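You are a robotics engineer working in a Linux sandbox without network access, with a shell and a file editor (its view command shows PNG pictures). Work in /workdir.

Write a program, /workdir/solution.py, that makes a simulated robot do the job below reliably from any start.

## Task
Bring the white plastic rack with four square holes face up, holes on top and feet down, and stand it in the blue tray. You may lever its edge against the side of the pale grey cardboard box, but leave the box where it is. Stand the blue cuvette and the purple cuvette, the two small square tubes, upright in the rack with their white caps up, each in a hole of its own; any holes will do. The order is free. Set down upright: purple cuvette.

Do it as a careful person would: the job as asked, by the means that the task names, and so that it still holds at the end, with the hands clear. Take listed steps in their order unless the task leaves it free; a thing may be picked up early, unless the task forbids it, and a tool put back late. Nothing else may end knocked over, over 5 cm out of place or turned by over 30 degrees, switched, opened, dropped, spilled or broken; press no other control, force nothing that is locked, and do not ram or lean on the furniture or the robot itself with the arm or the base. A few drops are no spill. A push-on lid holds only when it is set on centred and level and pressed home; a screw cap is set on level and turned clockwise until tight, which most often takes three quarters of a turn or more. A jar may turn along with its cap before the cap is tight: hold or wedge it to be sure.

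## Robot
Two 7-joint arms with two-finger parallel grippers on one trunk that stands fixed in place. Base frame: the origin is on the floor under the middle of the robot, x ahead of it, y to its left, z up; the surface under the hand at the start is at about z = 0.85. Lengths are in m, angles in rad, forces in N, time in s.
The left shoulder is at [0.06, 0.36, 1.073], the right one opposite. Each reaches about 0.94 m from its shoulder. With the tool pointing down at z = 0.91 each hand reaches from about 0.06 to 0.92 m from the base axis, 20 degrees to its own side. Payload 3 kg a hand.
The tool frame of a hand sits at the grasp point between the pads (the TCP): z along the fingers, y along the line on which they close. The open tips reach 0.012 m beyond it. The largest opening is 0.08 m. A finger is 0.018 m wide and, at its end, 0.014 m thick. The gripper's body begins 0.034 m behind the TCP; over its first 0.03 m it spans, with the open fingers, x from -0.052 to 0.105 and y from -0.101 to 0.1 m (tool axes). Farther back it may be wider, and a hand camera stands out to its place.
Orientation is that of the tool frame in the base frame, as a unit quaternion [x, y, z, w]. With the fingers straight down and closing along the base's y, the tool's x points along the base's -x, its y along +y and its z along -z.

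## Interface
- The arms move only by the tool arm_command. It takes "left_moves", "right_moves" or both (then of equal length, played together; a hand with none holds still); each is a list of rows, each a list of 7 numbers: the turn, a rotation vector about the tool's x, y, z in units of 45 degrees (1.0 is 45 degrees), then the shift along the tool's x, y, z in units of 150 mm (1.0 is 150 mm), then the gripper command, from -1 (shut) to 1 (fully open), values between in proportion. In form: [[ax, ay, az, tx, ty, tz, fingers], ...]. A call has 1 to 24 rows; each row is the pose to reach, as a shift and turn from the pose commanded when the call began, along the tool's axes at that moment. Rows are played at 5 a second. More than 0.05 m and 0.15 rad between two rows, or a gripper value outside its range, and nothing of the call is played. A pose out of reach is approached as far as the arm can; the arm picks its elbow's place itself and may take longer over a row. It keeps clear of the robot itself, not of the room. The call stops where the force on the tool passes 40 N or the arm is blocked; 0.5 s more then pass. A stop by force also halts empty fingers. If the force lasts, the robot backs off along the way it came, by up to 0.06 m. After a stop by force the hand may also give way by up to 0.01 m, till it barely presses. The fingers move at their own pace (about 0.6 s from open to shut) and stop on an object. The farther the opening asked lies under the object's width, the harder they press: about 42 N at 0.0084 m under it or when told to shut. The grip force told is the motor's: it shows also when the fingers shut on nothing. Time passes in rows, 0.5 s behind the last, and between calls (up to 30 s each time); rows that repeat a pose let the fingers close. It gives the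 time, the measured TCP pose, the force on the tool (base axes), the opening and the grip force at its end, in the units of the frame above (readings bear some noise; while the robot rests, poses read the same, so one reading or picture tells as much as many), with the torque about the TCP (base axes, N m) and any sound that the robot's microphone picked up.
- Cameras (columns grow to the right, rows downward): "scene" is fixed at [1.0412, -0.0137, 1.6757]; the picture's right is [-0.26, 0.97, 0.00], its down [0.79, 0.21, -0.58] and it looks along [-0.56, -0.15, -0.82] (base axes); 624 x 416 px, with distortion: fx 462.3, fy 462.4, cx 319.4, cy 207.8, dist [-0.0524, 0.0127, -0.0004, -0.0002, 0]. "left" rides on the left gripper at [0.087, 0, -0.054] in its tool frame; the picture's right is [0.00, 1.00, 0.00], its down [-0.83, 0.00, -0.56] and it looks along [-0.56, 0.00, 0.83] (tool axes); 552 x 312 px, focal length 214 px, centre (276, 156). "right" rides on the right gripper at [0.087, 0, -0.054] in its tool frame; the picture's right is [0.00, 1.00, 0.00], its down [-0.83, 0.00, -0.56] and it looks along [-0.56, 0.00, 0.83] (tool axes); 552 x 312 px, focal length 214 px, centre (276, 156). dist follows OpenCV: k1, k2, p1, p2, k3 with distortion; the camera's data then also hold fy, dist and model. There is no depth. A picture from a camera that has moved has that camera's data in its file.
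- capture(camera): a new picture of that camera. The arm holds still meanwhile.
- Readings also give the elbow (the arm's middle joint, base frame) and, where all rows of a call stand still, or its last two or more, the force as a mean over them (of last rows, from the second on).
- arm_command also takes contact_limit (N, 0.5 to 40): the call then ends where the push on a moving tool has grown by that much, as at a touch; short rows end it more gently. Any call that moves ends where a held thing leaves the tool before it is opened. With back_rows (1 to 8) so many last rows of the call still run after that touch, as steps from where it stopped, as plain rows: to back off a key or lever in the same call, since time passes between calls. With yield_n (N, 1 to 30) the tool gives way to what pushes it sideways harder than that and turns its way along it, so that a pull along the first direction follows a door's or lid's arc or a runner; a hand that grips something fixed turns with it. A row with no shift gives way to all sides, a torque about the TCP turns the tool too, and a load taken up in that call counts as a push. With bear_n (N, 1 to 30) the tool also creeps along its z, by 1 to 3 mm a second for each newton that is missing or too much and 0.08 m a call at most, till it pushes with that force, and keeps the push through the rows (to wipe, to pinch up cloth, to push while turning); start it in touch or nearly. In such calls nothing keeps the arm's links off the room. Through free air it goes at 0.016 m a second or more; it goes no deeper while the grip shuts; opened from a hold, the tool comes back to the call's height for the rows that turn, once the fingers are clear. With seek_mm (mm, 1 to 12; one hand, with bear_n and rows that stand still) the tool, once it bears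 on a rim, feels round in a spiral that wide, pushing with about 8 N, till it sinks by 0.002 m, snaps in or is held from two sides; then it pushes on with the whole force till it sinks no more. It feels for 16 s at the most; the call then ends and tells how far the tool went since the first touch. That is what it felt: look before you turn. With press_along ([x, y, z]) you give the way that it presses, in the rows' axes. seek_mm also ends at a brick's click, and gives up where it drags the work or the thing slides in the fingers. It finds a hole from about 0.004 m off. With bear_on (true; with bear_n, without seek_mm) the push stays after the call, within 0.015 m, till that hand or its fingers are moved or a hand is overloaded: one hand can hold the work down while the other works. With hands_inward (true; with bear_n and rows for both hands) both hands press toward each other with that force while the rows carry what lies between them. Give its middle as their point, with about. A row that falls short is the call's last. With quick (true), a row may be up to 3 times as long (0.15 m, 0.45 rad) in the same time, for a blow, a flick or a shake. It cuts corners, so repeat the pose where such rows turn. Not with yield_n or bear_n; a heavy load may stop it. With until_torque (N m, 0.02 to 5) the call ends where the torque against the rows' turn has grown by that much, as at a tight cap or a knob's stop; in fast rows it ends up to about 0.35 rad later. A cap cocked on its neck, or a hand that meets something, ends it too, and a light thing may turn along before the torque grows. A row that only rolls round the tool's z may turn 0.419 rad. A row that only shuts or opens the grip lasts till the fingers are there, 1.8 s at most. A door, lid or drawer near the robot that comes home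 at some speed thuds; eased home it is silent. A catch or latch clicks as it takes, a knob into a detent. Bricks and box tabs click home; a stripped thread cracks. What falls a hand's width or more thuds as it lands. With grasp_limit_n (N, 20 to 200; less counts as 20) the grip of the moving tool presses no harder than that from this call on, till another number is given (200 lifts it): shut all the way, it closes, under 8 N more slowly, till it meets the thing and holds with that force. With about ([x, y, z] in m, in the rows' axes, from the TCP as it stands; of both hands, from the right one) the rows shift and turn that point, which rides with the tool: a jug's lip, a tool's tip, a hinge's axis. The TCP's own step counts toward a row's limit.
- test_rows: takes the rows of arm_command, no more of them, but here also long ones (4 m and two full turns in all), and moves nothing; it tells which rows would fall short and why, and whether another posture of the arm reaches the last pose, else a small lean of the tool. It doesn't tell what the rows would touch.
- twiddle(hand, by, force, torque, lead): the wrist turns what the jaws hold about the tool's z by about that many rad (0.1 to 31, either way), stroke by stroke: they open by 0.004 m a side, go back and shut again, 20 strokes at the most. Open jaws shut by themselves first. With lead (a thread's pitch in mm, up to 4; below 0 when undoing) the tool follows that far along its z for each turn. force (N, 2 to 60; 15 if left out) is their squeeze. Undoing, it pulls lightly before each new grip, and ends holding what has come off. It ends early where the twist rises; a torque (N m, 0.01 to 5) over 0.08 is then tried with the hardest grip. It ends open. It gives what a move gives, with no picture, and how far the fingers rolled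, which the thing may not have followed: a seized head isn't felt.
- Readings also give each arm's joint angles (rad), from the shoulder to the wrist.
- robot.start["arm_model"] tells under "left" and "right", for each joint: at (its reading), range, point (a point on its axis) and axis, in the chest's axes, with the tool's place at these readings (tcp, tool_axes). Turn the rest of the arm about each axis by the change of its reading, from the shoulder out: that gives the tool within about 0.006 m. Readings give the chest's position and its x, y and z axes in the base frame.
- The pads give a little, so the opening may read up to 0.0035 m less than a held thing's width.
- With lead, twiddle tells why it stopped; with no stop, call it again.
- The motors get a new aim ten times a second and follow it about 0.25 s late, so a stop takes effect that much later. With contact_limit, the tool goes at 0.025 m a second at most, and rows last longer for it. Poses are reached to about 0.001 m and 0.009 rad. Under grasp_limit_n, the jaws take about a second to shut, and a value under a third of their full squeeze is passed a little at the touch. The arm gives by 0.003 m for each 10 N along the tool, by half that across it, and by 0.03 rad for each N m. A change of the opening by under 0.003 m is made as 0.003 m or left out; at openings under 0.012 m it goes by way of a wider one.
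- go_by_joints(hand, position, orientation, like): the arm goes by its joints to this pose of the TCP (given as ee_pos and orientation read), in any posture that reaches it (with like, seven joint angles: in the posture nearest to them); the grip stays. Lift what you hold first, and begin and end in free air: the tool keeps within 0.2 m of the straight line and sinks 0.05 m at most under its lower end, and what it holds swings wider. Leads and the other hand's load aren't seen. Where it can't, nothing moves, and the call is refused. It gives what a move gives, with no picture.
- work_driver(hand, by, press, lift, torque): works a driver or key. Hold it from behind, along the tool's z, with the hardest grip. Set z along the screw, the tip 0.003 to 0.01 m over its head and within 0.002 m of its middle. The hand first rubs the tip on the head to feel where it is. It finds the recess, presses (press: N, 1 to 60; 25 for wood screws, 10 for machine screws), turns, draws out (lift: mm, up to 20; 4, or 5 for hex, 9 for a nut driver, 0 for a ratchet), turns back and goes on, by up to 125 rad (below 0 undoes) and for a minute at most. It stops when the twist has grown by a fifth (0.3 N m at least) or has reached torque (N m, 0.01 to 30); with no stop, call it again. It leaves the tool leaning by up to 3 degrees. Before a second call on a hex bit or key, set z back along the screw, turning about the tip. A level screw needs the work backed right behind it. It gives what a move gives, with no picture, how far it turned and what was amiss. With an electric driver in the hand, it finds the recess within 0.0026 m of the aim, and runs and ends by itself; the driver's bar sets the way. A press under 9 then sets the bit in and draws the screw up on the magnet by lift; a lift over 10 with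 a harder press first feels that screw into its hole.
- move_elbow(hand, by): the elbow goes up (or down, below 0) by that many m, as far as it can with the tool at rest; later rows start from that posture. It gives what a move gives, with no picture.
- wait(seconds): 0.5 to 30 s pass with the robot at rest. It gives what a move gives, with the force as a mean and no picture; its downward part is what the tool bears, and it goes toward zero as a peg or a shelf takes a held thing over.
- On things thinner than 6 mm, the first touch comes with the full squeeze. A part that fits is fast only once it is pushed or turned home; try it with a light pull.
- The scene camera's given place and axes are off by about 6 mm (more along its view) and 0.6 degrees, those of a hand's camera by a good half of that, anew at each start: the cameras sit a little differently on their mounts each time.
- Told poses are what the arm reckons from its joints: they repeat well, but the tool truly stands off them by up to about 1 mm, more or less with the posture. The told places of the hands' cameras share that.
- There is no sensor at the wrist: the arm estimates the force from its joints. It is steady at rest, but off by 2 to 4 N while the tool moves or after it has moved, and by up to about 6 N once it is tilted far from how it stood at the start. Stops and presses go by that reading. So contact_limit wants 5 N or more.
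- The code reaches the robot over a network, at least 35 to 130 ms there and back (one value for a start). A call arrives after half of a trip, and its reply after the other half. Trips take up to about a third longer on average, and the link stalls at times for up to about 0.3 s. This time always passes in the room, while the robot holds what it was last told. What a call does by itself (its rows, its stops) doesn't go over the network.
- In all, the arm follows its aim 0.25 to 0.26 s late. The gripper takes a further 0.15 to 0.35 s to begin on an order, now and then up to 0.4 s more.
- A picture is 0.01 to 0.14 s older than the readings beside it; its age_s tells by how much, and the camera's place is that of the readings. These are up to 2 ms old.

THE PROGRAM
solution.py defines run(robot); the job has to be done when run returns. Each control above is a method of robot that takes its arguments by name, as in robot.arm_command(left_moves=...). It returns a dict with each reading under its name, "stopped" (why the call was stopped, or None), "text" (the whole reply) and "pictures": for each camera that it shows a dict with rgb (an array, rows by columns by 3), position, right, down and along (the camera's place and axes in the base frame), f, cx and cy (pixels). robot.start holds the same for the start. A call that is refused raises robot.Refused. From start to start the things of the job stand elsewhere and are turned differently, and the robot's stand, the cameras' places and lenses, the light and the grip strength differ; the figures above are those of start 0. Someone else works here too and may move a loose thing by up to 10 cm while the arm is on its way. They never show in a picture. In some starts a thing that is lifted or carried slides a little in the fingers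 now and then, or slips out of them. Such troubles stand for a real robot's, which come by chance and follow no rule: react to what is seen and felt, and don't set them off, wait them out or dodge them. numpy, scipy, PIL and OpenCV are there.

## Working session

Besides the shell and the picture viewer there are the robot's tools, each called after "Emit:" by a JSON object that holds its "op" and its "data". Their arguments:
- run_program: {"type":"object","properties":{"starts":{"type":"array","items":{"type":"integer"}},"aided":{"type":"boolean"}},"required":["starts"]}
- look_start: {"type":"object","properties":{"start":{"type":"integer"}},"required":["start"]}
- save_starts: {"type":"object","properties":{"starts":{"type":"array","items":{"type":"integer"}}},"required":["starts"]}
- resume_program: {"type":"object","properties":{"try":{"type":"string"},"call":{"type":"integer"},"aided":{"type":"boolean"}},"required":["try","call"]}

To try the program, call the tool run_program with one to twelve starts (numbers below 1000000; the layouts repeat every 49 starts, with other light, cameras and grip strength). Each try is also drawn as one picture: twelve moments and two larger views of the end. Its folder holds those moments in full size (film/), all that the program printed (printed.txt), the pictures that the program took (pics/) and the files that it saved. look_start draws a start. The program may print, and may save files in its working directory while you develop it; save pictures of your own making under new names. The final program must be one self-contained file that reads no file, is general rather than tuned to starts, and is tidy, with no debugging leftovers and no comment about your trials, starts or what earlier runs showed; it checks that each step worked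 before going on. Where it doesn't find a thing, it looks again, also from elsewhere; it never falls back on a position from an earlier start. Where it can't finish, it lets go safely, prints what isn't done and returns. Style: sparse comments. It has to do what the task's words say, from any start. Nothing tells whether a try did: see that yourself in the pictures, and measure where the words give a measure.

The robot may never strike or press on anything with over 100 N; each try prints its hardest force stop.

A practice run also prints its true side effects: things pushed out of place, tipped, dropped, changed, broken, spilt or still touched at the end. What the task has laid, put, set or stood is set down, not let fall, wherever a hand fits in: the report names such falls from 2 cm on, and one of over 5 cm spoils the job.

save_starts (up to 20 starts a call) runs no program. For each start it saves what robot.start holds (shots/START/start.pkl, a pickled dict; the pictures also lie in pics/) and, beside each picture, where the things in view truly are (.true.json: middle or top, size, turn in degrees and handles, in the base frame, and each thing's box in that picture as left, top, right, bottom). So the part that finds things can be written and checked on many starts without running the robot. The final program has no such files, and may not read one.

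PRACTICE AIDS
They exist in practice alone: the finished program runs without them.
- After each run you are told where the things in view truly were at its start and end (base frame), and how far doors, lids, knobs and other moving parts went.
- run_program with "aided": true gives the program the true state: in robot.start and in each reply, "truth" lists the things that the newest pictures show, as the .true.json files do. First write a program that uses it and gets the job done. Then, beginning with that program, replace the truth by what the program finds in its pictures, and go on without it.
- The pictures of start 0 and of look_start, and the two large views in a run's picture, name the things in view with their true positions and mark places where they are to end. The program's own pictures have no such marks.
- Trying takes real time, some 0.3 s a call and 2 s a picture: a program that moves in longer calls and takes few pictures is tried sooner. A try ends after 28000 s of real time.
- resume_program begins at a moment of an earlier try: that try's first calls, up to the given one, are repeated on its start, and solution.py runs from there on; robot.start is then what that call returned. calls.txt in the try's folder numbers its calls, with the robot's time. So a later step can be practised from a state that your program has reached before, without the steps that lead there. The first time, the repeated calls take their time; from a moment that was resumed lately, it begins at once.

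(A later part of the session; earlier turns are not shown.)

```bash
cd /workdir && cat parts/d_scene.py
```

```text
Fit = namedtuple("Fit", "pose share count")


def spread(shift, turn, flat=False):
    """Standard deviations of a pose; a flat thing keeps its height and its lean."""
    return np.array([shift, shift, 0.0003 if flat else shift, 0.003 if flat else turn, 0.003 if flat else turn, turn])


def directions(count):
    k = np.arange(count) + 0.5
    height, around = 1 - 2 * k / count, k * np.pi * (3 - 5 ** 0.5)
    return np.column_stack([around, np.arcsin(height)])


def levelled(T):
    """A lying cuvette's pose, rolled so that two of its sides are upright."""
    if abs(T[2, 0]) > 0.94:
        return T
    side = unit(np.cross(Z, T[:3, 0]))
    return frame(np.column_stack([T[:3, 0], side, np.cross(T[:3, 0], side)]), T[:3, 3])


class Scene:
    """Where the things lie, and how the hands' cameras sit on their mounts."""

    def __init__(self):
        self.pose = {}
        self.mount = {"left": np.eye(4), "right": np.eye(4)}
        self.random = np.random.default_rng(0)

    def camera(self, view):
        return view.told @ self.mount[view.hand]

    def floor(self, point):
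        if "tray" in self.pose and (np.abs(apply(inv(self.pose["tray"]), point[None])[0, :2]) < (0.106, 0.066)).all():
            return TRAY_FLOOR
        return TABLE

    def flattened(self, name, T):
        """The pose laid flat on the bench or in the tray, if it is that close to it."""
        if name in TUBES:
            T = levelled(T)
        axis = T[:3, np.argmax(np.abs(T[2, :3]))]
        axis = axis * np.sign(axis[2])
        flat = frame(swing(axis, Z) @ T[:3, :3], T[:3, 3])
        floor = TABLE if name in ("box", "tray") else self.floor(T[:3, 3])
        gap = apply(flat, SHAPES[name].corners)[:, 2].min() - floor
        close = abs(gap) < 0.003 and axis[2] > np.cos(rad(8 if name in TUBES else 2.5))
        return shifted(flat, -gap * Z) if close or name in ("box", "tray") else None

    def is_flat(self, name, T):
        flat = self.flattened(name, T)
        return flat is not None and norm(change(T, flat)[3:]) < 0.02 and abs(T[2, 3] - flat[2, 3]) < 0.0015

    def hole_under(self, T):
        """The number of the hole in which a cuvette at this pose stands cap up, or None."""
        if "rack" not in self.pose:
            return None
        T = inv(self.pose["rack"]) @ T
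        off = np.abs(T[:3, 3] - TUBE_END * T[:3, 0] - (SEATS[:, :3, 3] - TUBE_END * Z)).max(1)
        return int(off.argmin()) if off.min() < 0.006 and T[2, 0] > np.cos(rad(16)) else None

    def matches(self, name, poses, view, camera, reach):
        back = inv(camera)
        others = [(SHAPES[n], back @ T) for n, T in {**self.pose, **poses}.items() if n != name]
        return view.match(SHAPES[name], back @ poses[name], others, reach)

    def adjust(self, views, poses, spreads, reaches, calibrate=False):
        """Fits poses, and if asked the camera's mount, to the edges in the views."""
        names, hand = list(poses), views[0].hand
        mount = self.mount[hand]
        sigma = np.concatenate([spreads[n] for n in names] + [spread(0.003, 0.006) if calibrate else spread(1e-5, 1e-5)]
                               + [spread(0.0004, 0.001) if len(views) > 1 else spread(1e-5, 1e-5)] * len(views))
        state = np.zeros((len(sigma) // 6, 6))
        if calibrate:
            state[len(names)], mount = change(np.eye(4), mount), np.eye(4)

        def current():
            return ({n: nudged(poses[n], state[i]) for i, n in enumerate(names)},
                    [v.told @ nudged(mount, state[len(names)] + own) for v, own in zip(views, state[len(names) + 1:])])

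        for reach in reaches:
            now, cameras = current()
            found = [(k, i, self.matches(n, now, v, cameras[k], reach))
                     for k, v in enumerate(views) for i, n in enumerate(names)]
            for _ in range(3):
                now, cameras = current()
                normal, pull = np.diag(sigma ** -2.0), state.ravel() / sigma ** 2
                for k, i, matched in found:
                    shape, T, camera = SHAPES[names[i]], now[names[i]], cameras[k]
                    miss, points, slope = views[k].misses(shape, inv(camera) @ T, matched)
                    outer = slope @ camera[:3, :3].T
                    J = np.zeros((len(miss),) + state.shape)
                    J[:, i] = np.hstack([outer, np.cross(apply(camera, points) - T[:3, 3], outer)])
                    J[:, len(names)] = J[:, len(names) + 1 + k] = -np.hstack([slope, np.cross(points, slope)])
                    J = J.reshape(len(miss), len(sigma))
                    weight = matched.strength / (1 + (miss / (0.3 * reach)) ** 2) ** 2 / (0.5 * shape.noise) ** 2
                    normal += J.T @ (J * weight[:, None])
                    pull += J.T @ (miss * weight)
                state -= np.linalg.solve(normal, pull).reshape(state.shape)
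        if calibrate:
            self.mount[hand] = nudged(mount, state[len(names)])
        return current()[0]

    def fit(self, name, T, views, sigma, reaches=(5, 3, 2)):
        return self.adjust(views, {name: T}, {name: sigma}, reaches)[name]

    def quality(self, name, T, views):
        """The share of a thing's visible edges that the views bear out, and how many samples are visible."""
        shape, good, count = SHAPES[name], 0.0, 0
        for view in views:
            camera = self.camera(view)
            matched = self.matches(name, {name: T}, view, camera, 2.5)
            miss, points, _ = view.misses(shape, inv(camera) @ T, matched)
            miss = np.abs(miss) / shape.noise * np.minimum(points[:, 2] / 0.11, 1)
            good += matched.weight @ (ramp(matched.strength, 0, 0.5) * (1 - ramp(miss, 0.7, 1.5)))
            count += matched.weight.sum()
        return good / (count + 3), count

    def likeness(self, views, masks, points, tone):
        total, count = 0.15, 0.3
        for view, mask in zip(views, masks):
            seen = apply(inv(self.camera(view)), points)
            at = view.nearest(view.pixels(seen))
            usable = mask[at] * (seen[..., 2] > 0.03)
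            total, count = total + view.tones[at + (tone,)] * usable, count + usable
        return total / count

    def masks(self, views, names):
        masks = [view.free for view in views]
        for name in names:
            if name in self.pose:
                masks = [v.without(m, SHAPES[name].solids, inv(self.camera(v)) @ self.pose[name], 0.002)
                         for v, m in zip(views, masks)]
        return masks

    def rough_poses(self, name, views):
        """Poses at which the views show the thing's tones."""
        shape = SHAPES[name]
        masks = self.masks(views, [] if name == "box" else ["box", "rack"] if name == "tray" else ["box"])
        axes = np.arange(0.28, 1.02, shape.grid), np.arange(-0.62, 0.26, shape.grid), TABLE + np.array(shape.levels)
        grid = np.stack(np.meshgrid(*axes), -1).reshape(-1, 3)
        anchor, tone = shape.probes[0]
        like = self.likeness(views, masks, grid, tone)
        if name == "rack":
            around = [self.likeness(views, masks, grid + 0.04 * d, DARK) for d in (X, -X, Y, -Y)]
            like = like * ramp(np.mean(around, 0), 0.1, 0.4)
        order = np.argsort(-like)[:1500]
        grid = grid[order[like[order] > 0.56]]
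        angles = np.column_stack([rad(np.arange(0, 360, 6)), np.zeros(60)])
        if shape.rolls:
            angles = np.vstack([angles, directions(700 if name == "rack" else 260)])
        turns = Rotation.from_euler("ZY", angles).as_matrix()
        if name == "rack":
            turns = turns[turns[:, 2, 0] > -0.06]
        scores = sum(self.likeness(views, masks, grid[:, None] + turns @ (point - anchor), tone)
                     for point, tone in shape.probes)
        lowest = grid[:, None, 2] + np.minimum(turns[:, 2] @ (shape.probes[1][0] - anchor), -0.022 * turns[:, 2, 0])
        if name in TUBES:
            scores = scores * (lowest > TABLE + 0.002)
        i, j = np.unravel_index(np.argsort(-scores, None)[:700], scores.shape)
        poses = frame(turns[j], grid[i] - turns[j] @ anchor)
        period = np.pi / 2 if name in TUBES else 2 * np.pi
        rolls = frame(rot(np.outer(np.arange(max(shape.rolls, 1)) * period / max(shape.rolls, 1), X)))
        return (poses[:, None] @ rolls).reshape(-1, 4, 4)

    def support(self, name, poses, views):
        shape = SHAPES[name]
        pick = self.random.permutation(len(shape.point))[:150] if len(poses) > 3000 else slice(None)
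        sums = [np.concatenate([view.edge_support(shape, inv(self.camera(view)) @ part, pick)
                                for part in np.array_split(poses, len(poses) // 1000 + 1)], 1) for view in views]
        total, count = np.sum(sums, 0)
        return total / (count + 12 * len(views))

    def distinct(self, name, poses, scores, count):
        kept, shape = [], SHAPES[name]
        for T in poses[np.argsort(-scores)[:600]]:
            if not any(norm(T[:3, 3] - U[:3, 3]) < 0.12 * shape.size and abs(T[:3, 0] @ U[:3, 0]) > 0.985
                       and T[:3, 2] @ U[:3, 2] > 0.85 for U in kept):
                kept.append(T)
            if len(kept) == count:
                break
        return np.array(kept)

    def judged(self, name, T, views, sigma, reaches):
        T = self.fit(name, T, views, sigma, reaches)
        return Fit(T, *self.quality(name, T, views))

    def settle(self, name, T, views):
        """The best fit near a rough pose; flat on its ground or seated in a hole if the views allow it."""
        shape = SHAPES[name]
        free = self.judged(name, T, views, spread(0.006, 0.006 / shape.size, not shape.rolls), (5, 3, 2, 2))
        holes = {self.hole_under(T), self.hole_under(free.pose)} - {None} if name in TUBES else ()
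        resting = [self.judged(name, self.pose["rack"] @ SEATS[hole], views, spread(0.0008, 0.04), (3, 2))
                   for hole in holes]
        flat = self.flattened(name, free.pose)
        if flat is not None:
            resting.append(self.judged(name, flat, views, spread(0.004, 0.1, True), (3, 2)))
        best = max(resting, key=lambda fit: fit.share, default=free)
        return best if best.share > free.share - (0.12 if name in TUBES else 0.06) else free

    def candidates(self, name, views):
        shape = SHAPES[name]
        poses = self.rough_poses(name, views)
        if not len(poses):
            return []
        poses = self.distinct(name, poses, self.support(name, poses, views), 12)
        for scale in (0.004, 0.003, 0.002, 0.001):
            scale *= 0.6 if name in TUBES else 1
            sigma = spread(scale, scale / shape.size) * (1 if shape.rolls else np.array([1, 1, 0, 0, 0, 1]))
            steps = self.random.normal(size=(len(poses), 40, 6)) * sigma
            steps[:, 0] = 0
            tried = nudged(np.repeat(poses, 40, 0), steps.reshape(-1, 6))
            scores = self.support(name, tried, views).reshape(-1, 40)
            poses = tried.reshape(-1, 40, 4, 4)[np.arange(len(poses)), scores.argmax(1)]
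        return list(self.distinct(name, poses, scores.max(1), 4))

    def seek(self, name, views):
        """Searches the whole bench for a thing: the best fit, or None."""
        poses = self.candidates(name, views)
        if name == "rack":
            poses += [T @ frame(rot(np.pi * X)) for T in poses[:2]]
        if name in TUBES and "rack" in self.pose and self.pose["rack"][2, 2] > 0.9:
            poses += list(self.pose["rack"] @ SEATS)
        fits = [self.settle(name, T, views) for T in poses]
        return max(fits, key=lambda fit: fit.share * fit.count / (fit.count + 10 * len(views)), default=None)

    def calibrate(self, views, trust=False):
        """Fits the camera's mount, and unless they are trusted the things' places too, to views of a still scene."""
        spreads = {n: spread(0.0007, 0.003) if trust else spread(0.005, 0.1, self.is_flat(n, T))
                   for n, T in self.pose.items()}
        poses = self.adjust(views, self.pose, spreads, (7, 5, 3, 2, 2), calibrate=True)
        if not trust:
            self.pose = poses

    def polish(self, name, T, views, sigma):
        """Climbs to the best supported pose nearby by random trials."""
        poses = T[None]
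        for scale in (1, 0.6, 0.3, 0.15):
            steps = self.random.normal(size=(480, 6)) * sigma * scale
            steps[:len(poses)] = 0
            tried = nudged(np.resize(poses, (480, 4, 4)), steps)
            poses = tried[np.argsort(-self.support(name, tried, views))[:8]]
        return poses[0]

    def refit(self, name, view):
        """The fit of a thing to one more view; the rack is also tried a hole farther on."""
        T, shape = self.pose[name], SHAPES[name]
        flat = self.is_flat(name, T)
        sigma = spread(0.003, 0.003 / shape.size, True) if flat else spread(0.0015, 0.03)
        best = near = self.judged(name, T, [view], sigma, (4 * shape.noise, 2.5 * shape.noise, 2))
        if near.share < 0.75 and near.count > 15:
            for along in (0, 0.034, -0.034) if name == "rack" else (0,):
                start = self.polish(name, near.pose @ frame(p=along * X), [view], sigma * (2 if flat else 1))
                far = self.judged(name, start, [view], sigma, (3, 2))
                if far.share > best.share + 0.1 and far.count > 0.7 * near.count:
                    best = far
        return best

    def in_hand(self, name, grip, view):
        """The fit of a held thing in the tool's frame; it can only slide and turn between the pads."""
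        local, views, home = Scene(), [copy.copy(view)], np.eye(4)
        local.mount, views[0].told = self.mount, inv(view.tool @ grip) @ view.told
        views[0].backlit = name == "rack"
        across = np.abs(grip[1, :3]) > 0.9
        end_on = name in TUBES and abs(unit(views[0].told[:3, 3])[0]) > 0.9
        kept = np.concatenate([np.where(across | (X > 0) & end_on, 0.0004, 0.0012), np.where(across, 0.015, 0.006)])
        slid = np.concatenate([np.where(across, 0.0004, 0.005), np.where(across, 0.15, 0.006)])
        best = near = local.judged(name, home, views, kept, (5, 3, 2))
        if near.share < 0.8 and not end_on:
            count = 20000 if name == "rack" else 3000
            turns = rot(np.outer(self.random.laplace(0, 0.12, count), Y)) @ grip[:3, :3]
            pinched = self.random.uniform(-1, 1, (count, 3, 1)) * ((gripped(name, grip)[3:] + 0.008) * ~across)[:, None]
            poses = inv(grip) @ frame(turns, PAD - (turns @ (gripped(name, grip)[:3, None] + pinched))[..., 0])
            starts = [local.polish(name, T, views, slid * 0.5)
                      for T in local.distinct(name, poses, local.support(name, poses, views), 8)]
            starts.append(local.polish(name, home, views, slid))
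            fits = [local.judged(name, T, views, slid, (4, 2.5, 2)) for T in starts]
            fits = [fit for fit in fits if fit.share > max(near.share + 0.15, 0.62)
                    and distances(PAD[None], [(grip @ fit.pose, SHAPES[name].solids)])[0] < 0.01]
            best = max(fits + [near], key=lambda fit: fit.count * (fit.share - 0.4)
                       - 150 * norm(fit.pose[:3, 3]) - 15 * norm(rotvec(fit.pose[:3, :3])))
        return best._replace(pose=grip @ best.pose)
```

```bash
cd /workdir && cat parts/a_geo.py parts/b_shapes.py parts/c_vision.py
```

```text
"""Stands the cuvette rack in the tray and both cuvettes in the rack."""
import copy
import itertools
from collections import namedtuple

import cv2
import numpy as np
from scipy.spatial.transform import Rotation

TABLE = 0.85
X, Y, Z = np.eye(3)
rad = np.radians


class Setback(Exception):
    """A step did not work out; the scene has to be looked at anew, first where it happened."""

    def __init__(self, reason, where=None):
        super().__init__(reason)
        self.reason, self.where = reason, where


class Slip(Setback):
    """A held thing has left the fingers."""


# ---------------------------------------------------------------- geometry

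def rot(vector):
    return Rotation.from_rotvec(np.reshape(vector, (-1, 3))).as_matrix().reshape(np.shape(vector) + (3,))


def rotvec(matrix):
    return Rotation.from_matrix(matrix.reshape(-1, 3, 3)).as_rotvec().reshape(matrix.shape[:-1])


def frame(R=np.eye(3), p=(0, 0, 0)):
    R, p = np.asarray(R, float), np.asarray(p, float)
    T = np.zeros(np.broadcast_shapes(R.shape[:-2], p.shape[:-1]) + (4, 4))
    T[..., :3, :3], T[..., :3, 3], T[..., 3, 3] = R, p, 1
    return T


def inv(T):
    return np.linalg.inv(T)


def apply(T, points):
    return points @ np.swapaxes(T[..., :3, :3], -1, -2) + T[..., None, :3, 3]


def shifted(T, by):
    return frame(T[..., :3, :3], T[..., :3, 3] + by)


def nudged(T, step):
    """T shifted by step[:3] and turned about its own origin by step[3:], both in the outer axes."""
    return frame(rot(step[..., 3:]) @ T[..., :3, :3], T[..., :3, 3] + step[..., :3])


def change(A, B):
    """The step that nudges A to B."""
    return np.concatenate([B[..., :3, 3] - A[..., :3, 3],
                           rotvec(B[..., :3, :3] @ np.swapaxes(A[..., :3, :3], -1, -2))], -1)


def norm(v):
    return np.linalg.norm(v, axis=-1)


def unit(v):
    return v / np.maximum(norm(v), 1e-12)[..., None]


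def swing(a, b):
    """The shortest turn that takes direction a to direction b."""
    axis = np.cross(a, b)
    return rot(unit(axis) * np.arctan2(norm(axis), np.sum(a * b, -1))[..., None])


def block(x, y, z):
    """A box between the given bounds in mm, as middle and half size in m."""
    bounds = np.array([b if np.ndim(b) else (-b, b) for b in (x, y, z)]) / 1000
    return np.concatenate([bounds.mean(1), np.abs(bounds[:, 1] - bounds[:, 0]) / 2])


SIGNS = np.array(list(itertools.product((-1, 1), repeat=3)))


def corners(blocks):
    return (blocks[:, None, :3] + blocks[:, None, 3:] * SIGNS).reshape(-1, 3)


def pierced(eye, points, blocks):
    """Whether the segment from the eye to each point passes through one of the blocks."""
    ray = (points - eye)[:, None]
    ray = np.where(np.abs(ray) < 1e-9, 1e-9, ray)
    a = (blocks[:, :3] - blocks[:, 3:] - eye) / ray
    b = (blocks[:, :3] + blocks[:, 3:] - eye) / ray
    enter, leave = np.minimum(a, b).max(2), np.maximum(a, b).min(2)
    return ((enter < leave) & (enter < 1) & (leave > 0)).any(1)


def gaps(poses, blocks, obstacles):
    """For each pose, a lower bound of the distance between the carried blocks and the (pose, blocks) obstacles."""
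    flat = poses.reshape(-1, 4, 4)
    least = np.full(len(flat), 0.1)
    span = norm(corners(blocks)).max()
    for place, solids in obstacles:
        M = inv(place) @ flat
        reach = norm(np.maximum(np.abs(M[:, None, :3, 3] - solids[:, :3]) - solids[:, 3:], 0)).min(1)
        close = np.flatnonzero(reach < span + 0.1)
        for part in np.array_split(close, len(close) // 500 + 1):
            own = np.swapaxes(M[part, :3, :3], 1, 2)
            mixed = np.cross(np.eye(3)[:, None], own[:, None]).reshape(-1, 9, 3)
            axes = np.swapaxes(unit(np.concatenate([own * 0 + np.eye(3), own, mixed + 1e-6], 1)), 1, 2)
            apart = np.abs((apply(M[part], blocks[:, :3]) @ axes)[:, :, None] - (solids[:, :3] @ axes)[:, None])
            apart -= (blocks[:, 3:] @ np.abs(own @ axes))[:, :, None] + (solids[:, 3:] @ np.abs(axes))[:, None]
            least[part] = np.minimum(least[part], apart.max(3).min((1, 2)))
    return least.reshape(poses.shape[:-2])


def distances(points, obstacles):
    """How far each point is from the nearest obstacle."""
    return np.min([norm(np.maximum(np.abs(apply(inv(place), points)[..., None, :] - solids[:, :3]) - solids[:, 3:], 0))
                   .min(-1) for place, solids in obstacles], 0)


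# ---------------------------------------------------------------- the things

WHITE, TRAY_BLUE, BLUE, PURPLE, CAP, TAPE, PALE, DARK = range(8)
HOLES = (-0.051, -0.017, 0.017, 0.051)
HOLE_FLOOR = -0.007
RACK_TOP = 0.010
TRAY_FLOOR = TABLE + 0.004
TUBE_END = 0.026
TUBE_SIDE = 0.0064
TUBES = ("purple", "blue")
CAP_UP = rot(-np.pi / 2 * Y)
SEATS = frame(CAP_UP, [(x, 0, HOLE_FLOOR + TUBE_END) for x in HOLES])


def edge(middle, along, half, face_a, face_b, out, tone, step, least=2):
    """Sample points of an edge that shows while just one of its two faces is turned to the eye."""
    count = max(least, round(2 * half / step))
    at = (np.arange(count) + 0.5) / count * 2 - 1
    return [np.concatenate([middle + along * half * s, along, face_a, face_b, out, [tone]]) for s in at]


def outline(solid, tone, step, trim, skip=0 * X, least=2):
    samples = []
    for i in range(3):
        for a, b in itertools.product((-1, 1), repeat=2):
            A, B = a * np.eye(3)[(i + 1) % 3], b * np.eye(3)[(i + 2) % 3]
            if solid[3 + i] > 0.003 and max(A @ skip, B @ skip) < 0.5:
                samples += edge(solid[:3] + (A + B) * solid[3:], np.eye(3)[i], solid[3 + i] - trim,
                                A, B, A + B, tone, step, 2 if i == 0 else least)
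    return samples


class Shape:
    """Solids hide and collide, samples trace the edges; probes (point in mm, tone) serve the first search,
    which puts the first probe at the given levels over the bench."""

    def __init__(self, solids, samples, probes, levels, grid, rolls, noise, convex=True):
        self.solids = np.array(solids)
        samples = np.array(samples)
        self.point, self.along, self.face_a, self.face_b, self.out = np.split(samples[:, :15], 5, 1)
        self.tone = samples[:, 15].astype(int)
        self.probes = [(np.array(p) / 1000, tone) for p, tone in probes]
        self.levels, self.grid, self.rolls, self.noise = levels, grid, rolls, noise
        self.inner = ~self.face_b.any(1)
        self.exposed = self.inner | convex
        self.corners = corners(self.solids)
        self.size = norm(self.corners).max()


def rack_shape():
    solids = [block(68.5, 16, 10)] + [block((s * 68.3, s * 75.8), 36, (-10, -5.3)) for s in (-1, 1)]
    samples = [s for solid in solids for s in outline(solid, WHITE, 0.006, 0.002)]
    for x in HOLES:
        for side in (X, -X, Y, -Y):
            samples += edge(x * X + RACK_TOP * Z + side * 0.00785, np.cross(Z, side), 0.006,
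                            Z, 0 * Z, -side, WHITE, 0.004)
    probes = [((x, 0, 0), PALE) for x in (-64, -34, 0, 34, 64)]
    probes += [((x, y, 0), DARK) for x in (-40, 20) for y in (-34, 34)]
    return Shape(solids, samples, probes, (0.010, 0.022), 0.007, 16, 1.0, convex=False)


def tube_shape(tone):
    samples = outline(block((-25.7, 7.3), 5.8, 5.8), tone, 0.003, 0.001, skip=X, least=5)
    samples += outline(block((19, 25.7), 6.3, 6.3), CAP, 0.003, 0.001, skip=-X, least=5)
    for side in (Y, -Y, Z, -Z):
        across = np.cross(X, side)
        samples += edge(0.0073 * X + 0.0058 * side, across, 0.005, side, 0 * Z, X, tone, 0.002)
        samples += edge(0.019 * X + 0.0063 * side, across, 0.005, side, 0 * Z, -X, CAP, 0.003)
    probes = [((0, 0, 0), tone), ((22, 0, 0), PALE), ((-10, 0, 0), tone), ((-20, 0, 0), tone), ((15, 0, 0), PALE)]
    return Shape([block(26, 6.4, 6.4)], samples, probes, (0.007, 0.012, 0.019, 0.027, 0.036), 0.003, 4, 1.2)


def tray_shape():
    solids = [block(110, 70, (-8, -4))]
    solids += [block((s * 106, s * 110), 70, 8) for s in (-1, 1)]
    solids += [block(110, (s * 66, s * 70), 8) for s in (-1, 1)]
    samples = []
    for side, reach, half in ((X, 0.11, 0.056), (-X, 0.11, 0.056), (Y, 0.07, 0.096), (-Y, 0.07, 0.096)):
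        for end, height in ((Z, 0.0075), (-Z, -0.0052)):
            samples += edge(side * reach + height * Z, np.cross(Z, side), half, end, side, side + end, TRAY_BLUE, 0.006)
    probes = [((x, y, 0), TRAY_BLUE) for x in (-90, -50, 0, 50, 90) for y in (-50, 0, 50)]
    return Shape(solids, samples, probes, (0.008,), 0.008, 0, 2.5)


def box_shape():
    solid = block(90, 69.8, 60)
    probes = [((x, 0, 60), TAPE) for x in (0, -80, -40, 40, 80)]
    probes += [((x, y, 60), PALE) for x in (-80, 80) for y in (-60, 60)]
    return Shape([solid], outline(solid, WHITE, 0.008, 0.004), probes, (0.120,), 0.008, 0, 1.0)


SHAPES = {"box": box_shape(), "tray": tray_shape(), "rack": rack_shape(),
          "purple": tube_shape(PURPLE), "blue": tube_shape(BLUE)}


def finger_blocks(width):
    gap = width * 500
    return np.array([b for s in (-1, 1) for b in (
        block(9, (s * gap, s * (gap + 14.5)), (-5, 12)),
        block(10.5, (s * (gap + 7), s * (gap + 21)), (-14, -5)),
        block(11, (s * (gap + 7), s * (gap + 27)), (-36, -14)))])


PALM = np.array([
    block(24, 104, (-60, -34)), block(32, 104, (-105, -60)), block(48, 104, (-165, -105)),
    block((-53, -30), 16, (-80, -44)), block((30, 85), 8, (-100, -65)),
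    block((72, 95), 14, (-80, -47)), block((90, 107), 14, (-80, -60))])
PAD = 0.005 * Z
CAMERA = np.array([0.087, 0, -0.054])


def gripped(name, grip):
    """The block of a thing that lies between the pads."""
    return min(SHAPES[name].solids, key=lambda solid: distances(PAD[None], [(grip, solid[None])])[0])


def thickness(name, grip):
    return 2 * np.abs(grip[1, :3]) @ gripped(name, grip)[3:]


# ---------------------------------------------------------------- seeing

CONTRAST = np.array([0.2, 0.35, 0.45, 0.5, 0.2])
BLOOM = np.array([0.2, 0.5, 0.0, 0.0, 0.1])

Match = namedtuple("Match", "index found normal strength weight")


def ramp(value, low, high):
    return np.clip((value - low) / (high - low), 0, 1)


def lookup(image, uv):
    """Bilinear samples of an image at any array of pixel positions."""
    flat = np.clip(uv, -5, 2000).reshape(-1, 2).astype(np.float32)
    padded = np.pad(flat, ((0, 1024 - len(flat) % 1024), (0, 0))).reshape(-1, 1024, 2)
    values = cv2.remap(image, padded, None, cv2.INTER_LINEAR, borderMode=cv2.BORDER_REPLICATE)
    return values.reshape((-1,) + image.shape[2:])[:len(flat)].reshape(uv.shape[:-1] + image.shape[2:])


class View:
    """A picture of a hand's camera, with a map for each tone that the things show."""

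    def __init__(self, hand, picture, tool, width):
        self.hand, self.tool = hand, tool
        axes = np.array([picture["right"], picture["down"], picture["along"]]).T
        self.told = frame(Rotation.from_matrix(axes).as_matrix(), picture["position"])
        self.f, self.centre = picture["f"], np.array([picture["cx"], picture["cy"]]) - 0.5
        self.rgb = np.asarray(picture["rgb"], np.float32)[..., :3]
        self.free = np.zeros(self.rgb.shape[:2], np.float32)
        self.free[3:-3, 3:-3] = 1
        self.free = self.without(self.free, finger_blocks(width), inv(self.told) @ tool, 0.002)
        self.backlit = False
        self.tones = self.tone_maps()
        self.edge_tones = self.tones[..., :CAP].copy()
        self.soft_tones = cv2.GaussianBlur(self.edge_tones, (0, 0), 1.3)

    def tone_maps(self):
        rgb = cv2.GaussianBlur(self.rgb, (0, 0), 0.6)
        high, low = rgb.max(2), rgb.min(2)
        grey = rgb[(high - low < 0.22 * high) & (high < 235) & (low > 25)]
        if len(grey) < 500:
            grey = np.full((1, 3), 70.0)
        cast = np.median(grey / grey.mean(1, keepdims=True), 0)
        bench = float(np.clip(np.percentile(grey.mean(1), 30), 40, 100))
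        r, g, b = np.moveaxis(rgb / cast.astype(np.float32), 2, 0)
        blueness = ramp((b - r) / (b + r + 0.4 * bench), 0.06, 0.2)
        pale = ramp(r / bench, 1.45, 2.0) * (1 - blueness)
        return np.dstack([
            r / 255,
            ramp((b - r) / bench, 0.15, 1.15),
            blueness * (1 - 0.8 * ramp(r / bench, 0.7, 1.5)),
            ramp((np.minimum(r, b) - g) / (g + 0.5 * bench), 0.03, 0.2),
            r / 255,
            ramp((r - b) / (r + b + 0.4 * bench), 0.08, 0.2) * ramp(g / bench, 1.0, 1.4),
            pale,
            1 - pale]).astype(np.float32)

    def pixels(self, points):
        return self.centre + self.f * points[..., :2] / np.maximum(points[..., 2:], 0.01)

    def without(self, mask, solids, M, margin):
        mask = mask.copy()
        for solid in solids + np.repeat([0, margin], 3):
            points = apply(M, corners(solid[None]))
            if points[:, 2].max() > 0.02:
                cv2.fillConvexPoly(mask, cv2.convexHull(np.round(self.pixels(points)).astype(np.int32)), 0)
        return mask

    def nearest(self, uv):
        rows, columns = self.free.shape
        return np.clip(uv[..., 1] + 0.5, 0, rows - 1).astype(int), np.clip(uv[..., 0] + 0.5, 0, columns - 1).astype(int)

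    def trace(self, shape, M, pick=slice(None)):
        """Edge samples of a shape at poses M in the camera's frame: points, outward normals and weights,
        which are low for the rack's edges seen end-on and zero for edges turned away."""
        R = M[..., :3, :3]
        sight = -np.einsum("...ji,...j->...i", R, M[..., :3, 3])[..., None, :] - shape.point[pick]
        grazing = 0.15 * norm(sight) * shape.inner[pick]
        shows = (np.sum(sight * shape.face_a[pick], -1) > grazing) != (np.sum(sight * shape.face_b[pick], -1) > 0)
        plane = np.cross(shape.along[pick], sight)
        plane *= np.sign(np.sum(plane * shape.out[pick], -1))[..., None]
        points = apply(M, shape.point[pick])
        weight = np.maximum(ramp(norm(plane) / norm(sight), 0.1, 0.45), shape.exposed[pick])
        weight *= shows & (points[..., 2] > 0.03)
        return points, unit(plane @ np.swapaxes(R[..., :2, :], -1, -2)), weight

    def match(self, shape, M, others, reach):
        """Looks along the normal of each visible edge sample for the edge in the picture."""
        points, normal, weight = self.trace(shape, M)
        uv = self.pixels(points)
        shows = (weight > 0) & (lookup(self.free, uv) > 0.99)
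        beside = points + np.pad(normal, ((0, 0), (0, 1))) * points[:, 2:] * 1.5 / self.f
        back = inv(M)
        shows &= shape.exposed | ~pierced(back[:3, 3], apply(back, beside * 3), shape.solids)
        for other, place in others:
            back = inv(place)
            shows &= ~pierced(back[:3, 3], apply(back, points * 0.98), other.solids + [0, 0, 0, .001, .001, .001])
        index = np.flatnonzero(shows)
        uv, normal = uv[index], normal[index]
        at = np.arange(-reach - 1.5, reach + 1.6, 0.25)
        line = uv[:, None] + at[:, None] * normal[:, None]
        side = 0.7 * normal[:, None, ::-1] * [1, -1]
        colour = (lookup(self.rgb, line + side) + lookup(self.rgb, line - side)) / 2
        tone = np.take_along_axis(lookup(self.edge_tones, line), shape.tone[index, None, None] % CAP, 2)[..., 0]
        slope = norm(colour[:, 8:] - colour[:, :-8])[:, 1:-1]
        before, here, after = slope[:, :-2], slope[:, 1:-1], slope[:, 2:]
        drop = (tone[:, :-12] - tone[:, 12:]) / CONTRAST[shape.tone[index]][:, None]
        drop = np.where((shape.tone[index, None] == CAP) | self.backlit, np.maximum(drop, -0.7 * drop), drop)
        strength = ramp(drop, 0.1, 1) * ((here >= before) & (here > after) & (here > 10))
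        best = np.argmax(strength * here ** 0.3 * np.exp(-(at[6:-6] / reach) ** 2), 1)
        row = np.arange(len(index))
        before, here, after = before[row, best], here[row, best], after[row, best]
        offset = at[6:-6][best] + 0.125 * (after - before) / np.maximum(2 * here - before - after, 1e-6)
        found = uv + np.clip(offset, -reach, reach)[:, None] * normal
        return Match(index, found, normal, strength[row, best], weight[index])

    def misses(self, shape, M, matched):
        """Pixel distances of the matched samples from their edges, and their slope in the camera's frame."""
        index, found, normal = matched[:3]
        points = apply(M, shape.point[index])
        depth = np.maximum(points[:, 2:], 0.01)
        slope = np.hstack([normal, -np.sum(normal * points[:, :2], 1, keepdims=True) / depth]) * self.f / depth
        miss = np.sum((self.pixels(points) - found) * normal, 1) + BLOOM[shape.tone[index]]
        return miss, points, slope

    def edge_support(self, shape, M, pick):
        """A quick, tolerant measure of how well each of many poses explains the picture: sum and count."""
        points, normal, weight = self.trace(shape, M, pick)
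        uv, tone = self.pixels(points), shape.tone[pick]
        inner, outer = self.nearest(uv - 1.8 * normal), self.nearest(uv + 1.8 * normal)
        weight = weight * self.free[outer]
        drop = (self.soft_tones[inner + (tone % CAP,)] - self.soft_tones[outer + (tone % CAP,)]) / CONTRAST[tone]
        drop = np.abs(drop) if self.backlit else drop
        return (np.tanh(0.6 * drop) * weight).sum(-1), weight.sum(-1)
```

```bash
cd /workdir && cat parts/e_arm.py; cat dev/hooks.py; cat dev/cut.sh; cat dev/show.py
```

```text
# ---------------------------------------------------------------- the arms

DOWN = np.diag([-1.0, 1.0, -1.0])
LINK_RADIUS = 0.075
ELBOW_LEVEL = 1.25


def pointing(point, yaw=0.0, tilt=0.0):
    """The tool at a point, turned by yaw about the vertical and tilted forward, in degrees."""
    return frame(rot(rad(yaw) * Z) @ rot(-rad(tilt) * Y) @ DOWN, point)


def yaw_and_lean(T):
    lean = swing(-Z, T[..., :3, 2])
    twist = np.swapaxes(lean, -1, -2) @ T[..., :3, :3] @ DOWN
    return np.arctan2(twist[..., 1, 0], twist[..., 0, 0]), (rotvec(lean)[..., None, :] @ twist)[..., 0, :]


def between(A, B, shares, long_way=False):
    """Poses from A to B that turn about the vertical, the short or the long way, while their lean changes evenly."""
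    (yaw, lean), (end_yaw, end_lean) = yaw_and_lean(A), yaw_and_lean(B)
    turn = (end_yaw - yaw + np.pi) % (2 * np.pi) - np.pi
    if long_way:
        turn -= np.copysign(2 * np.pi, turn)
    s = np.asarray(shares)[:, None]
    R = rot((yaw + s * turn) * Z) @ rot(lean + s * (end_lean - lean)) @ DOWN
    return frame(R, A[:3, 3] + s * (B[:3, 3] - A[:3, 3]))


def spaced(start, path, step, turn):
    """The path with poses added or left out, so that rows are about evenly long."""
    path = np.concatenate([start[None], path])
    steps = change(path[:-1], path[1:])
    lengths = np.maximum(np.maximum(norm(steps[:, :3]) / step, norm(steps[:, 3:]) / turn), 1e-9)
    ends = np.cumsum(lengths)
    at = np.linspace(0, ends[-1], int(ends[-1]) + 2)[1:]
    i = np.minimum(np.searchsorted(ends, at), len(ends) - 1)
    return nudged(path[i], steps[i] * (1 - (ends[i] - at) / lengths[i])[:, None])


class Arm:
    """The kinematics of one arm, for many postures at a time."""

    def __init__(self, model, chest):
        self.at, self.limits = np.array(model["at"]), np.array(model["range"])
        self.limits[3, 0] = max(self.limits[3, 0], 0.55)
        self.points = apply(chest, np.array(model["point"]))
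        self.axes = unit(np.array(model["axis"]) @ chest[:3, :3].T)
        self.tool = chest @ frame(rot(rotvec(np.array(model["tool_axes"]).T)), model["tcp"])

    def forward(self, q):
        turns = rot((q - self.at)[..., None] * self.axes)
        moves = frame(turns, self.points - (turns @ self.points[..., None])[..., 0])
        for i in range(1, 7):
            moves[:, i] = moves[:, i - 1] @ moves[:, i]
        R = moves[..., :3, :3]
        points = (R @ self.points[..., None])[..., 0] + moves[..., :3, 3]
        return moves[:, 6] @ self.tool, points, (R @ self.axes[..., None])[..., 0]

    def solve(self, goals, q, rounds):
        """Steps from postures q toward the goals, easing away from the joints' ends and keeping the elbow high;
        the postures and their misses."""
        low, high = self.limits.T
        for _ in range(rounds):
            tool, points, axes = self.forward(q)
            miss = change(tool, goals) * [1, 1, 1, 0.3, 0.3, 0.3]
            miss *= np.minimum(1, 0.12 / np.maximum(norm(miss), 1e-9))[:, None]
            J = np.concatenate([np.cross(axes, tool[:, None, :3, 3] - points), 0.3 * axes], 2)
            ease = np.maximum(low + 0.4 - q, 0) - np.maximum(q - high + 0.4, 0)
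            give = np.where(np.minimum(q - low, high - q) < 0.01, 0.1, 1.0)[..., None] * J
            raising = np.cross(axes[:, :3], points[:, None, 3] - points[:, :3])[..., 2]
            ease[:, :3] += 8 * raising * np.maximum(ELBOW_LEVEL - points[:, 3, 2:], 0)
            ease *= 0.4
            rest = miss - np.sum(J * ease[..., None], 1)
            step = give @ np.linalg.solve(np.swapaxes(J, 1, 2) @ give + 2e-4 * np.eye(6), rest[..., None])
            q = np.clip(q + ease + step[..., 0], low, high)
        return q, norm(change(self.forward(q)[0], goals) * [1, 1, 1, 0.3, 0.3, 0.3])

    def margin(self, q, miss):
        low, high = self.limits.T
        return np.where(miss < 0.004, np.minimum(q - low, high - q).min(-1), -1)

    def reach(self, goals):
        """An easy posture for each goal, and how far it stays from the joints' ends (below 0: out of reach)."""
        away = goals[:, :3, 3] - 0.2 * goals[:, :3, 2] - self.points[0]
        q = np.tile([0, 0.1, 0, 2.0, 0, 1.2, 0], (len(goals), 1))
        q[:, 0] = np.arctan2(away[:, 1], away[:, 0]) * self.axes[0, 2]
        roll = (yaw_and_lean(goals)[0] - yaw_and_lean(self.forward(q)[0])[0]) * -self.axes[0, 2]
        middle = self.limits[6].mean()
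        q[:, 6] = (roll - middle + np.pi) % (2 * np.pi) - np.pi + middle
        q, miss = self.solve(goals, np.clip(q, *self.limits.T), 22)
        return q, self.margin(q, miss)

    def follow(self, paths, q):
        """Postures along several paths of equal length, and each path's least margin."""
        q, postures, margins = np.tile(q, (len(paths), 1)), [], []
        for k in range(paths.shape[1]):
            q, miss = self.solve(paths[:, k], q, 3)
            postures.append(q)
            margins.append(self.margin(q, miss))
        return np.stack(postures, 1), np.stack(margins, 1)

    def link_gaps(self, q, obstacles):
        points = self.forward(q.reshape(-1, 7))[1]
        links = points[:, None, 3] + np.linspace(0, 1, 5)[:, None] * (points[:, None, 4] - points[:, None, 3])
        return (distances(links, obstacles).min(1) - LINK_RADIUS).reshape(q.shape[:-1])


# ================================================================ development hooks
import pickle as _pk, time as _tm, traceback as _tb
_log = open("log.txt", "w"); _dump = []; _J = {}
np.set_printoptions(precision=1, suppress=True, linewidth=220)
def L(*a):
    j = _J.get("job"); print("%6.1f c%03d" % (j.hands.now["t"] if j else 0, _J.get("n", 0)), *a, file=_log, flush=True)
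_pr = print
def P(T): return "(%.1f %.1f %.1f|x %.2f %.2f %.2f z %.2f %.2f %.2f)" % (*(T[:3, 3] * 1000), *T[:3, 0], *T[:3, 2])
def D(A, B):
    d = change(A, B); return "d%s r%s" % (d[:3] * 1000, np.degrees(d[3:]))
_N = {'box': 'box of spare lamps', 'tray': 'blue specimen tray', 'rack': 'cuvette rack', 'purple': 'purple cuvette', 'blue': 'blue cuvette'}
def TR(name, T):
    t = _J.get("truth", {}).get(_N[name])
    return " ERR%s tilt%s" % ((T[:3, 3] - t["centre"]) * 1000, t["tilt"]) if t else ""
class _Robot:
    def __init__(s, r): s.r = r; s.start = r.start; s.Refused = r.Refused
    def __getattr__(s, k):
        def f(**kw):
            _J["n"] = _J.get("n", 0) + 1
            try: o = getattr(s.r, k)(**kw)
            except s.r.Refused as e: L("REFUSED", k, e); raise
            if k == "capture": _J["truth"] = {t["name"]: t for t in o.get("truth", [])}
            elif k == "test_rows":
                if "short" in o["text"]: L("  test:", o["text"][:160])
            else:
                h = "left" if "left_moves" in kw or kw.get("hand") == "left" else "right"
                ex = {a: b for a, b in kw.items() if "moves" not in a and k == "arm_command"}
                extra = [l for l in o["text"].split("\n") if not l.startswith(("t:", "left_", "right_", "chest", "right joints", "left joints"))]
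                if ex or o["stopped"] or extra or k != "arm_command":
                    L("  ", k, h, ex, "z%.4f" % o[h + "_ee_pos"][2], "e%.2f" % o[h + "_elbow"][2], "w%.4f" % o[h + "_width"], o[h + "_finger_force"], o[h + "_ft_force"], extra)
            return o
        return f
def _wrap(cls, k, show):
    g = getattr(cls, k)
    def f(s, *a, **kw):
        t = _tm.process_time(); o = g(s, *a, **kw); m = show(s, o, *a, **kw)
        if m: L(k, m, "[%.1fs]" % (_tm.process_time() - t) if _tm.process_time() - t > 1 else "")
        return o
    setattr(cls, k, f)
def _cap(s, o, hand):
    _dump.append(dict(n=_J["n"], hand=hand, rgb=o.rgb.astype(np.uint8), told=o.told, tool=o.tool, width=s.width(hand), pose=dict(s.scene.pose), held={h: tuple(l) for h, l in s.held.items()}, mount=dict(s.scene.mount), q={h: s.joints(h) for h in PARKED}, truth=_J.get("truth")))
_wrap(Hands, "capture", _cap)
_wrap(Scene, "seek", lambda s, o, n, v: f"{n} {len(v)}v " + (f"{P(o[0])} q{o[1]:.2f}/{o[2]:.0f}" + TR(n, o[0]) if o else "none"))
_wrap(Scene, "refit", lambda s, o, n, v: f"{n} {D(s.pose[n], o[0])} q{o[1]:.2f}/{o[2]:.0f}" + TR(n, o[0]) if o[2] > 15 else None)
_wrap(Scene, "in_hand", lambda s, o, n, g, v: f"{n} {P(o[0])} {D(g, o[0])} q{o[1]:.2f}/{o[2]:.0f}" + TR(n, v.tool @ o[0]))
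_wrap(Job, "identify", lambda s, o, v: f"{len(v)}v missing {s.missing()} " + " ".join("%s:%.2f/%d" % (n, *s.scene.quality(n, T, v)) + (TR(n, T) if n in TUBES or n == "rack" else "") for n, T in s.scene.pose.items()) + f" undone {s.undone()}")
_wrap(Job, "calibrate", lambda s, o, v: " ".join(str(change(np.eye(4), m) * 1000) for m in s.scene.mount.values()))
_wrap(Job, "plan_pick", lambda s, o, h, n, d=False: f"{h} {n} {'detour ' * d}at {P(s.scene.pose[n])} " + (f"tool {P(o[1])} grip {P(inv(o[1]) @ s.scene.pose[n])} open {o[2]:.3f}" if o else "NONE"))
_wrap(Job, "plan_place", lambda s, o, h: f"{h} {o[0]} {P(o[1])} tool {P(o[2][-1])} top {o[2][:, 2, 3].max():.3f}")
_wrap(Job, "lower", lambda s, o, h, p, b: "%.1f" % (o * 1000))
_wrap(Hands, "way_to", lambda s, o, h, g, *a, **k: f"NONE {P(g)} q{s.joints(h)}" if o is None else None)
def print(*a, **k):
    if "file" in k: return _pr(*a, **k)
    L("PRINT", *a); _J["p"] = _J.get("p", 0) + 1
    if _J["p"] < 7 or a[0] != "Setback:": _pr(" ".join(a)[:70])
_run = run; _init = Job.__init__
def _i(s, r): _init(s, r); _J["job"] = s
Job.__init__ = _i
def run(robot):
    try: _run(_Robot(robot))
    except Exception: L(_tb.format_exc()); _pr(_tb.format_exc()[-600:])
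    _pk.dump((_dump, robot.start["arm_model"]), open("dump.pkl", "wb"))
#!/bin/sh
# usage: cut.sh RUN from to [width]
awk -v a=$2 -v b=$3 '{n=substr($2,2)+0; if (n>=a && n<=b) print}' /workdir/runs/$1/log.txt | grep -v "way_to\|  test:\|grasp_limit\|move_elbow" | sed -E 's/-?0\.00/0/g; s/stopped in row ([0-9]+).*force on the tool changed.*/touch \1/; s/ +/ /g; s/arm_command //; s/.contact_limit.: //' | cut -c1-${4:-200}
# show.py out run n[,x0,y0,x1,y1,scale] ... : pictures of a run by call number, with the believed poses drawn
exec(open('/workdir/dev/lib.py').read())
def views_of(run):
    dump,am=pickle.load(open(f'/workdir/runs/{run}/dump.pkl','rb')); return {d['n']:d for d in dump},am
def view_of(d):
    t=d['told']; return View(d['hand'],dict(rgb=d['rgb'],right=t[:3,0],down=t[:3,1],along=t[:3,2],position=t[:3,3],f=d.get('f',214.0),cx=276,cy=156),d['tool'],d['width'])
if __name__=='__main__':
    out=sys.argv[1]; ims=[]; cols=int(sys.argv[2]); run=None
    for a in sys.argv[3:]:
        if 'start' in a: run=a; D,_=views_of(run); continue
        mark=a.endswith('m'); p=[float(x) for x in a.rstrip('m').split(',')]; d=D[int(p[0])]; S=int(p[5]) if len(p)>5 else 1
        v=view_of(d); th=dict(d['pose']); 
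        if d['hand'] in d['held']: n,g=d['held'][d['hand']][:2]; th[n]=d['tool']@g
        im=draw(v,v.told@d['mount'][d['hand']],th if mark else {},S)
        if len(p)>1: im=im[int(p[2])*S:int(p[4])*S,int(p[1])*S:int(p[3])*S]
        im=im.copy(); cv2.putText(im,f"{run[4:]} {int(p[0])}",(2,12),0,0.45,(0,255,255),1); ims.append(im)
    h=max(i.shape[0] for i in ims); w=max(i.shape[1] for i in ims); rows=-(-len(ims)//cols)
    M=np.zeros((rows*h,cols*w,3),np.uint8)
    for k,i in enumerate(ims): M[k//cols*h:k//cols*h+i.shape[0],k%cols*w:k%cols*w+i.shape[1]]=i
    cv2.imwrite(out,M)
```

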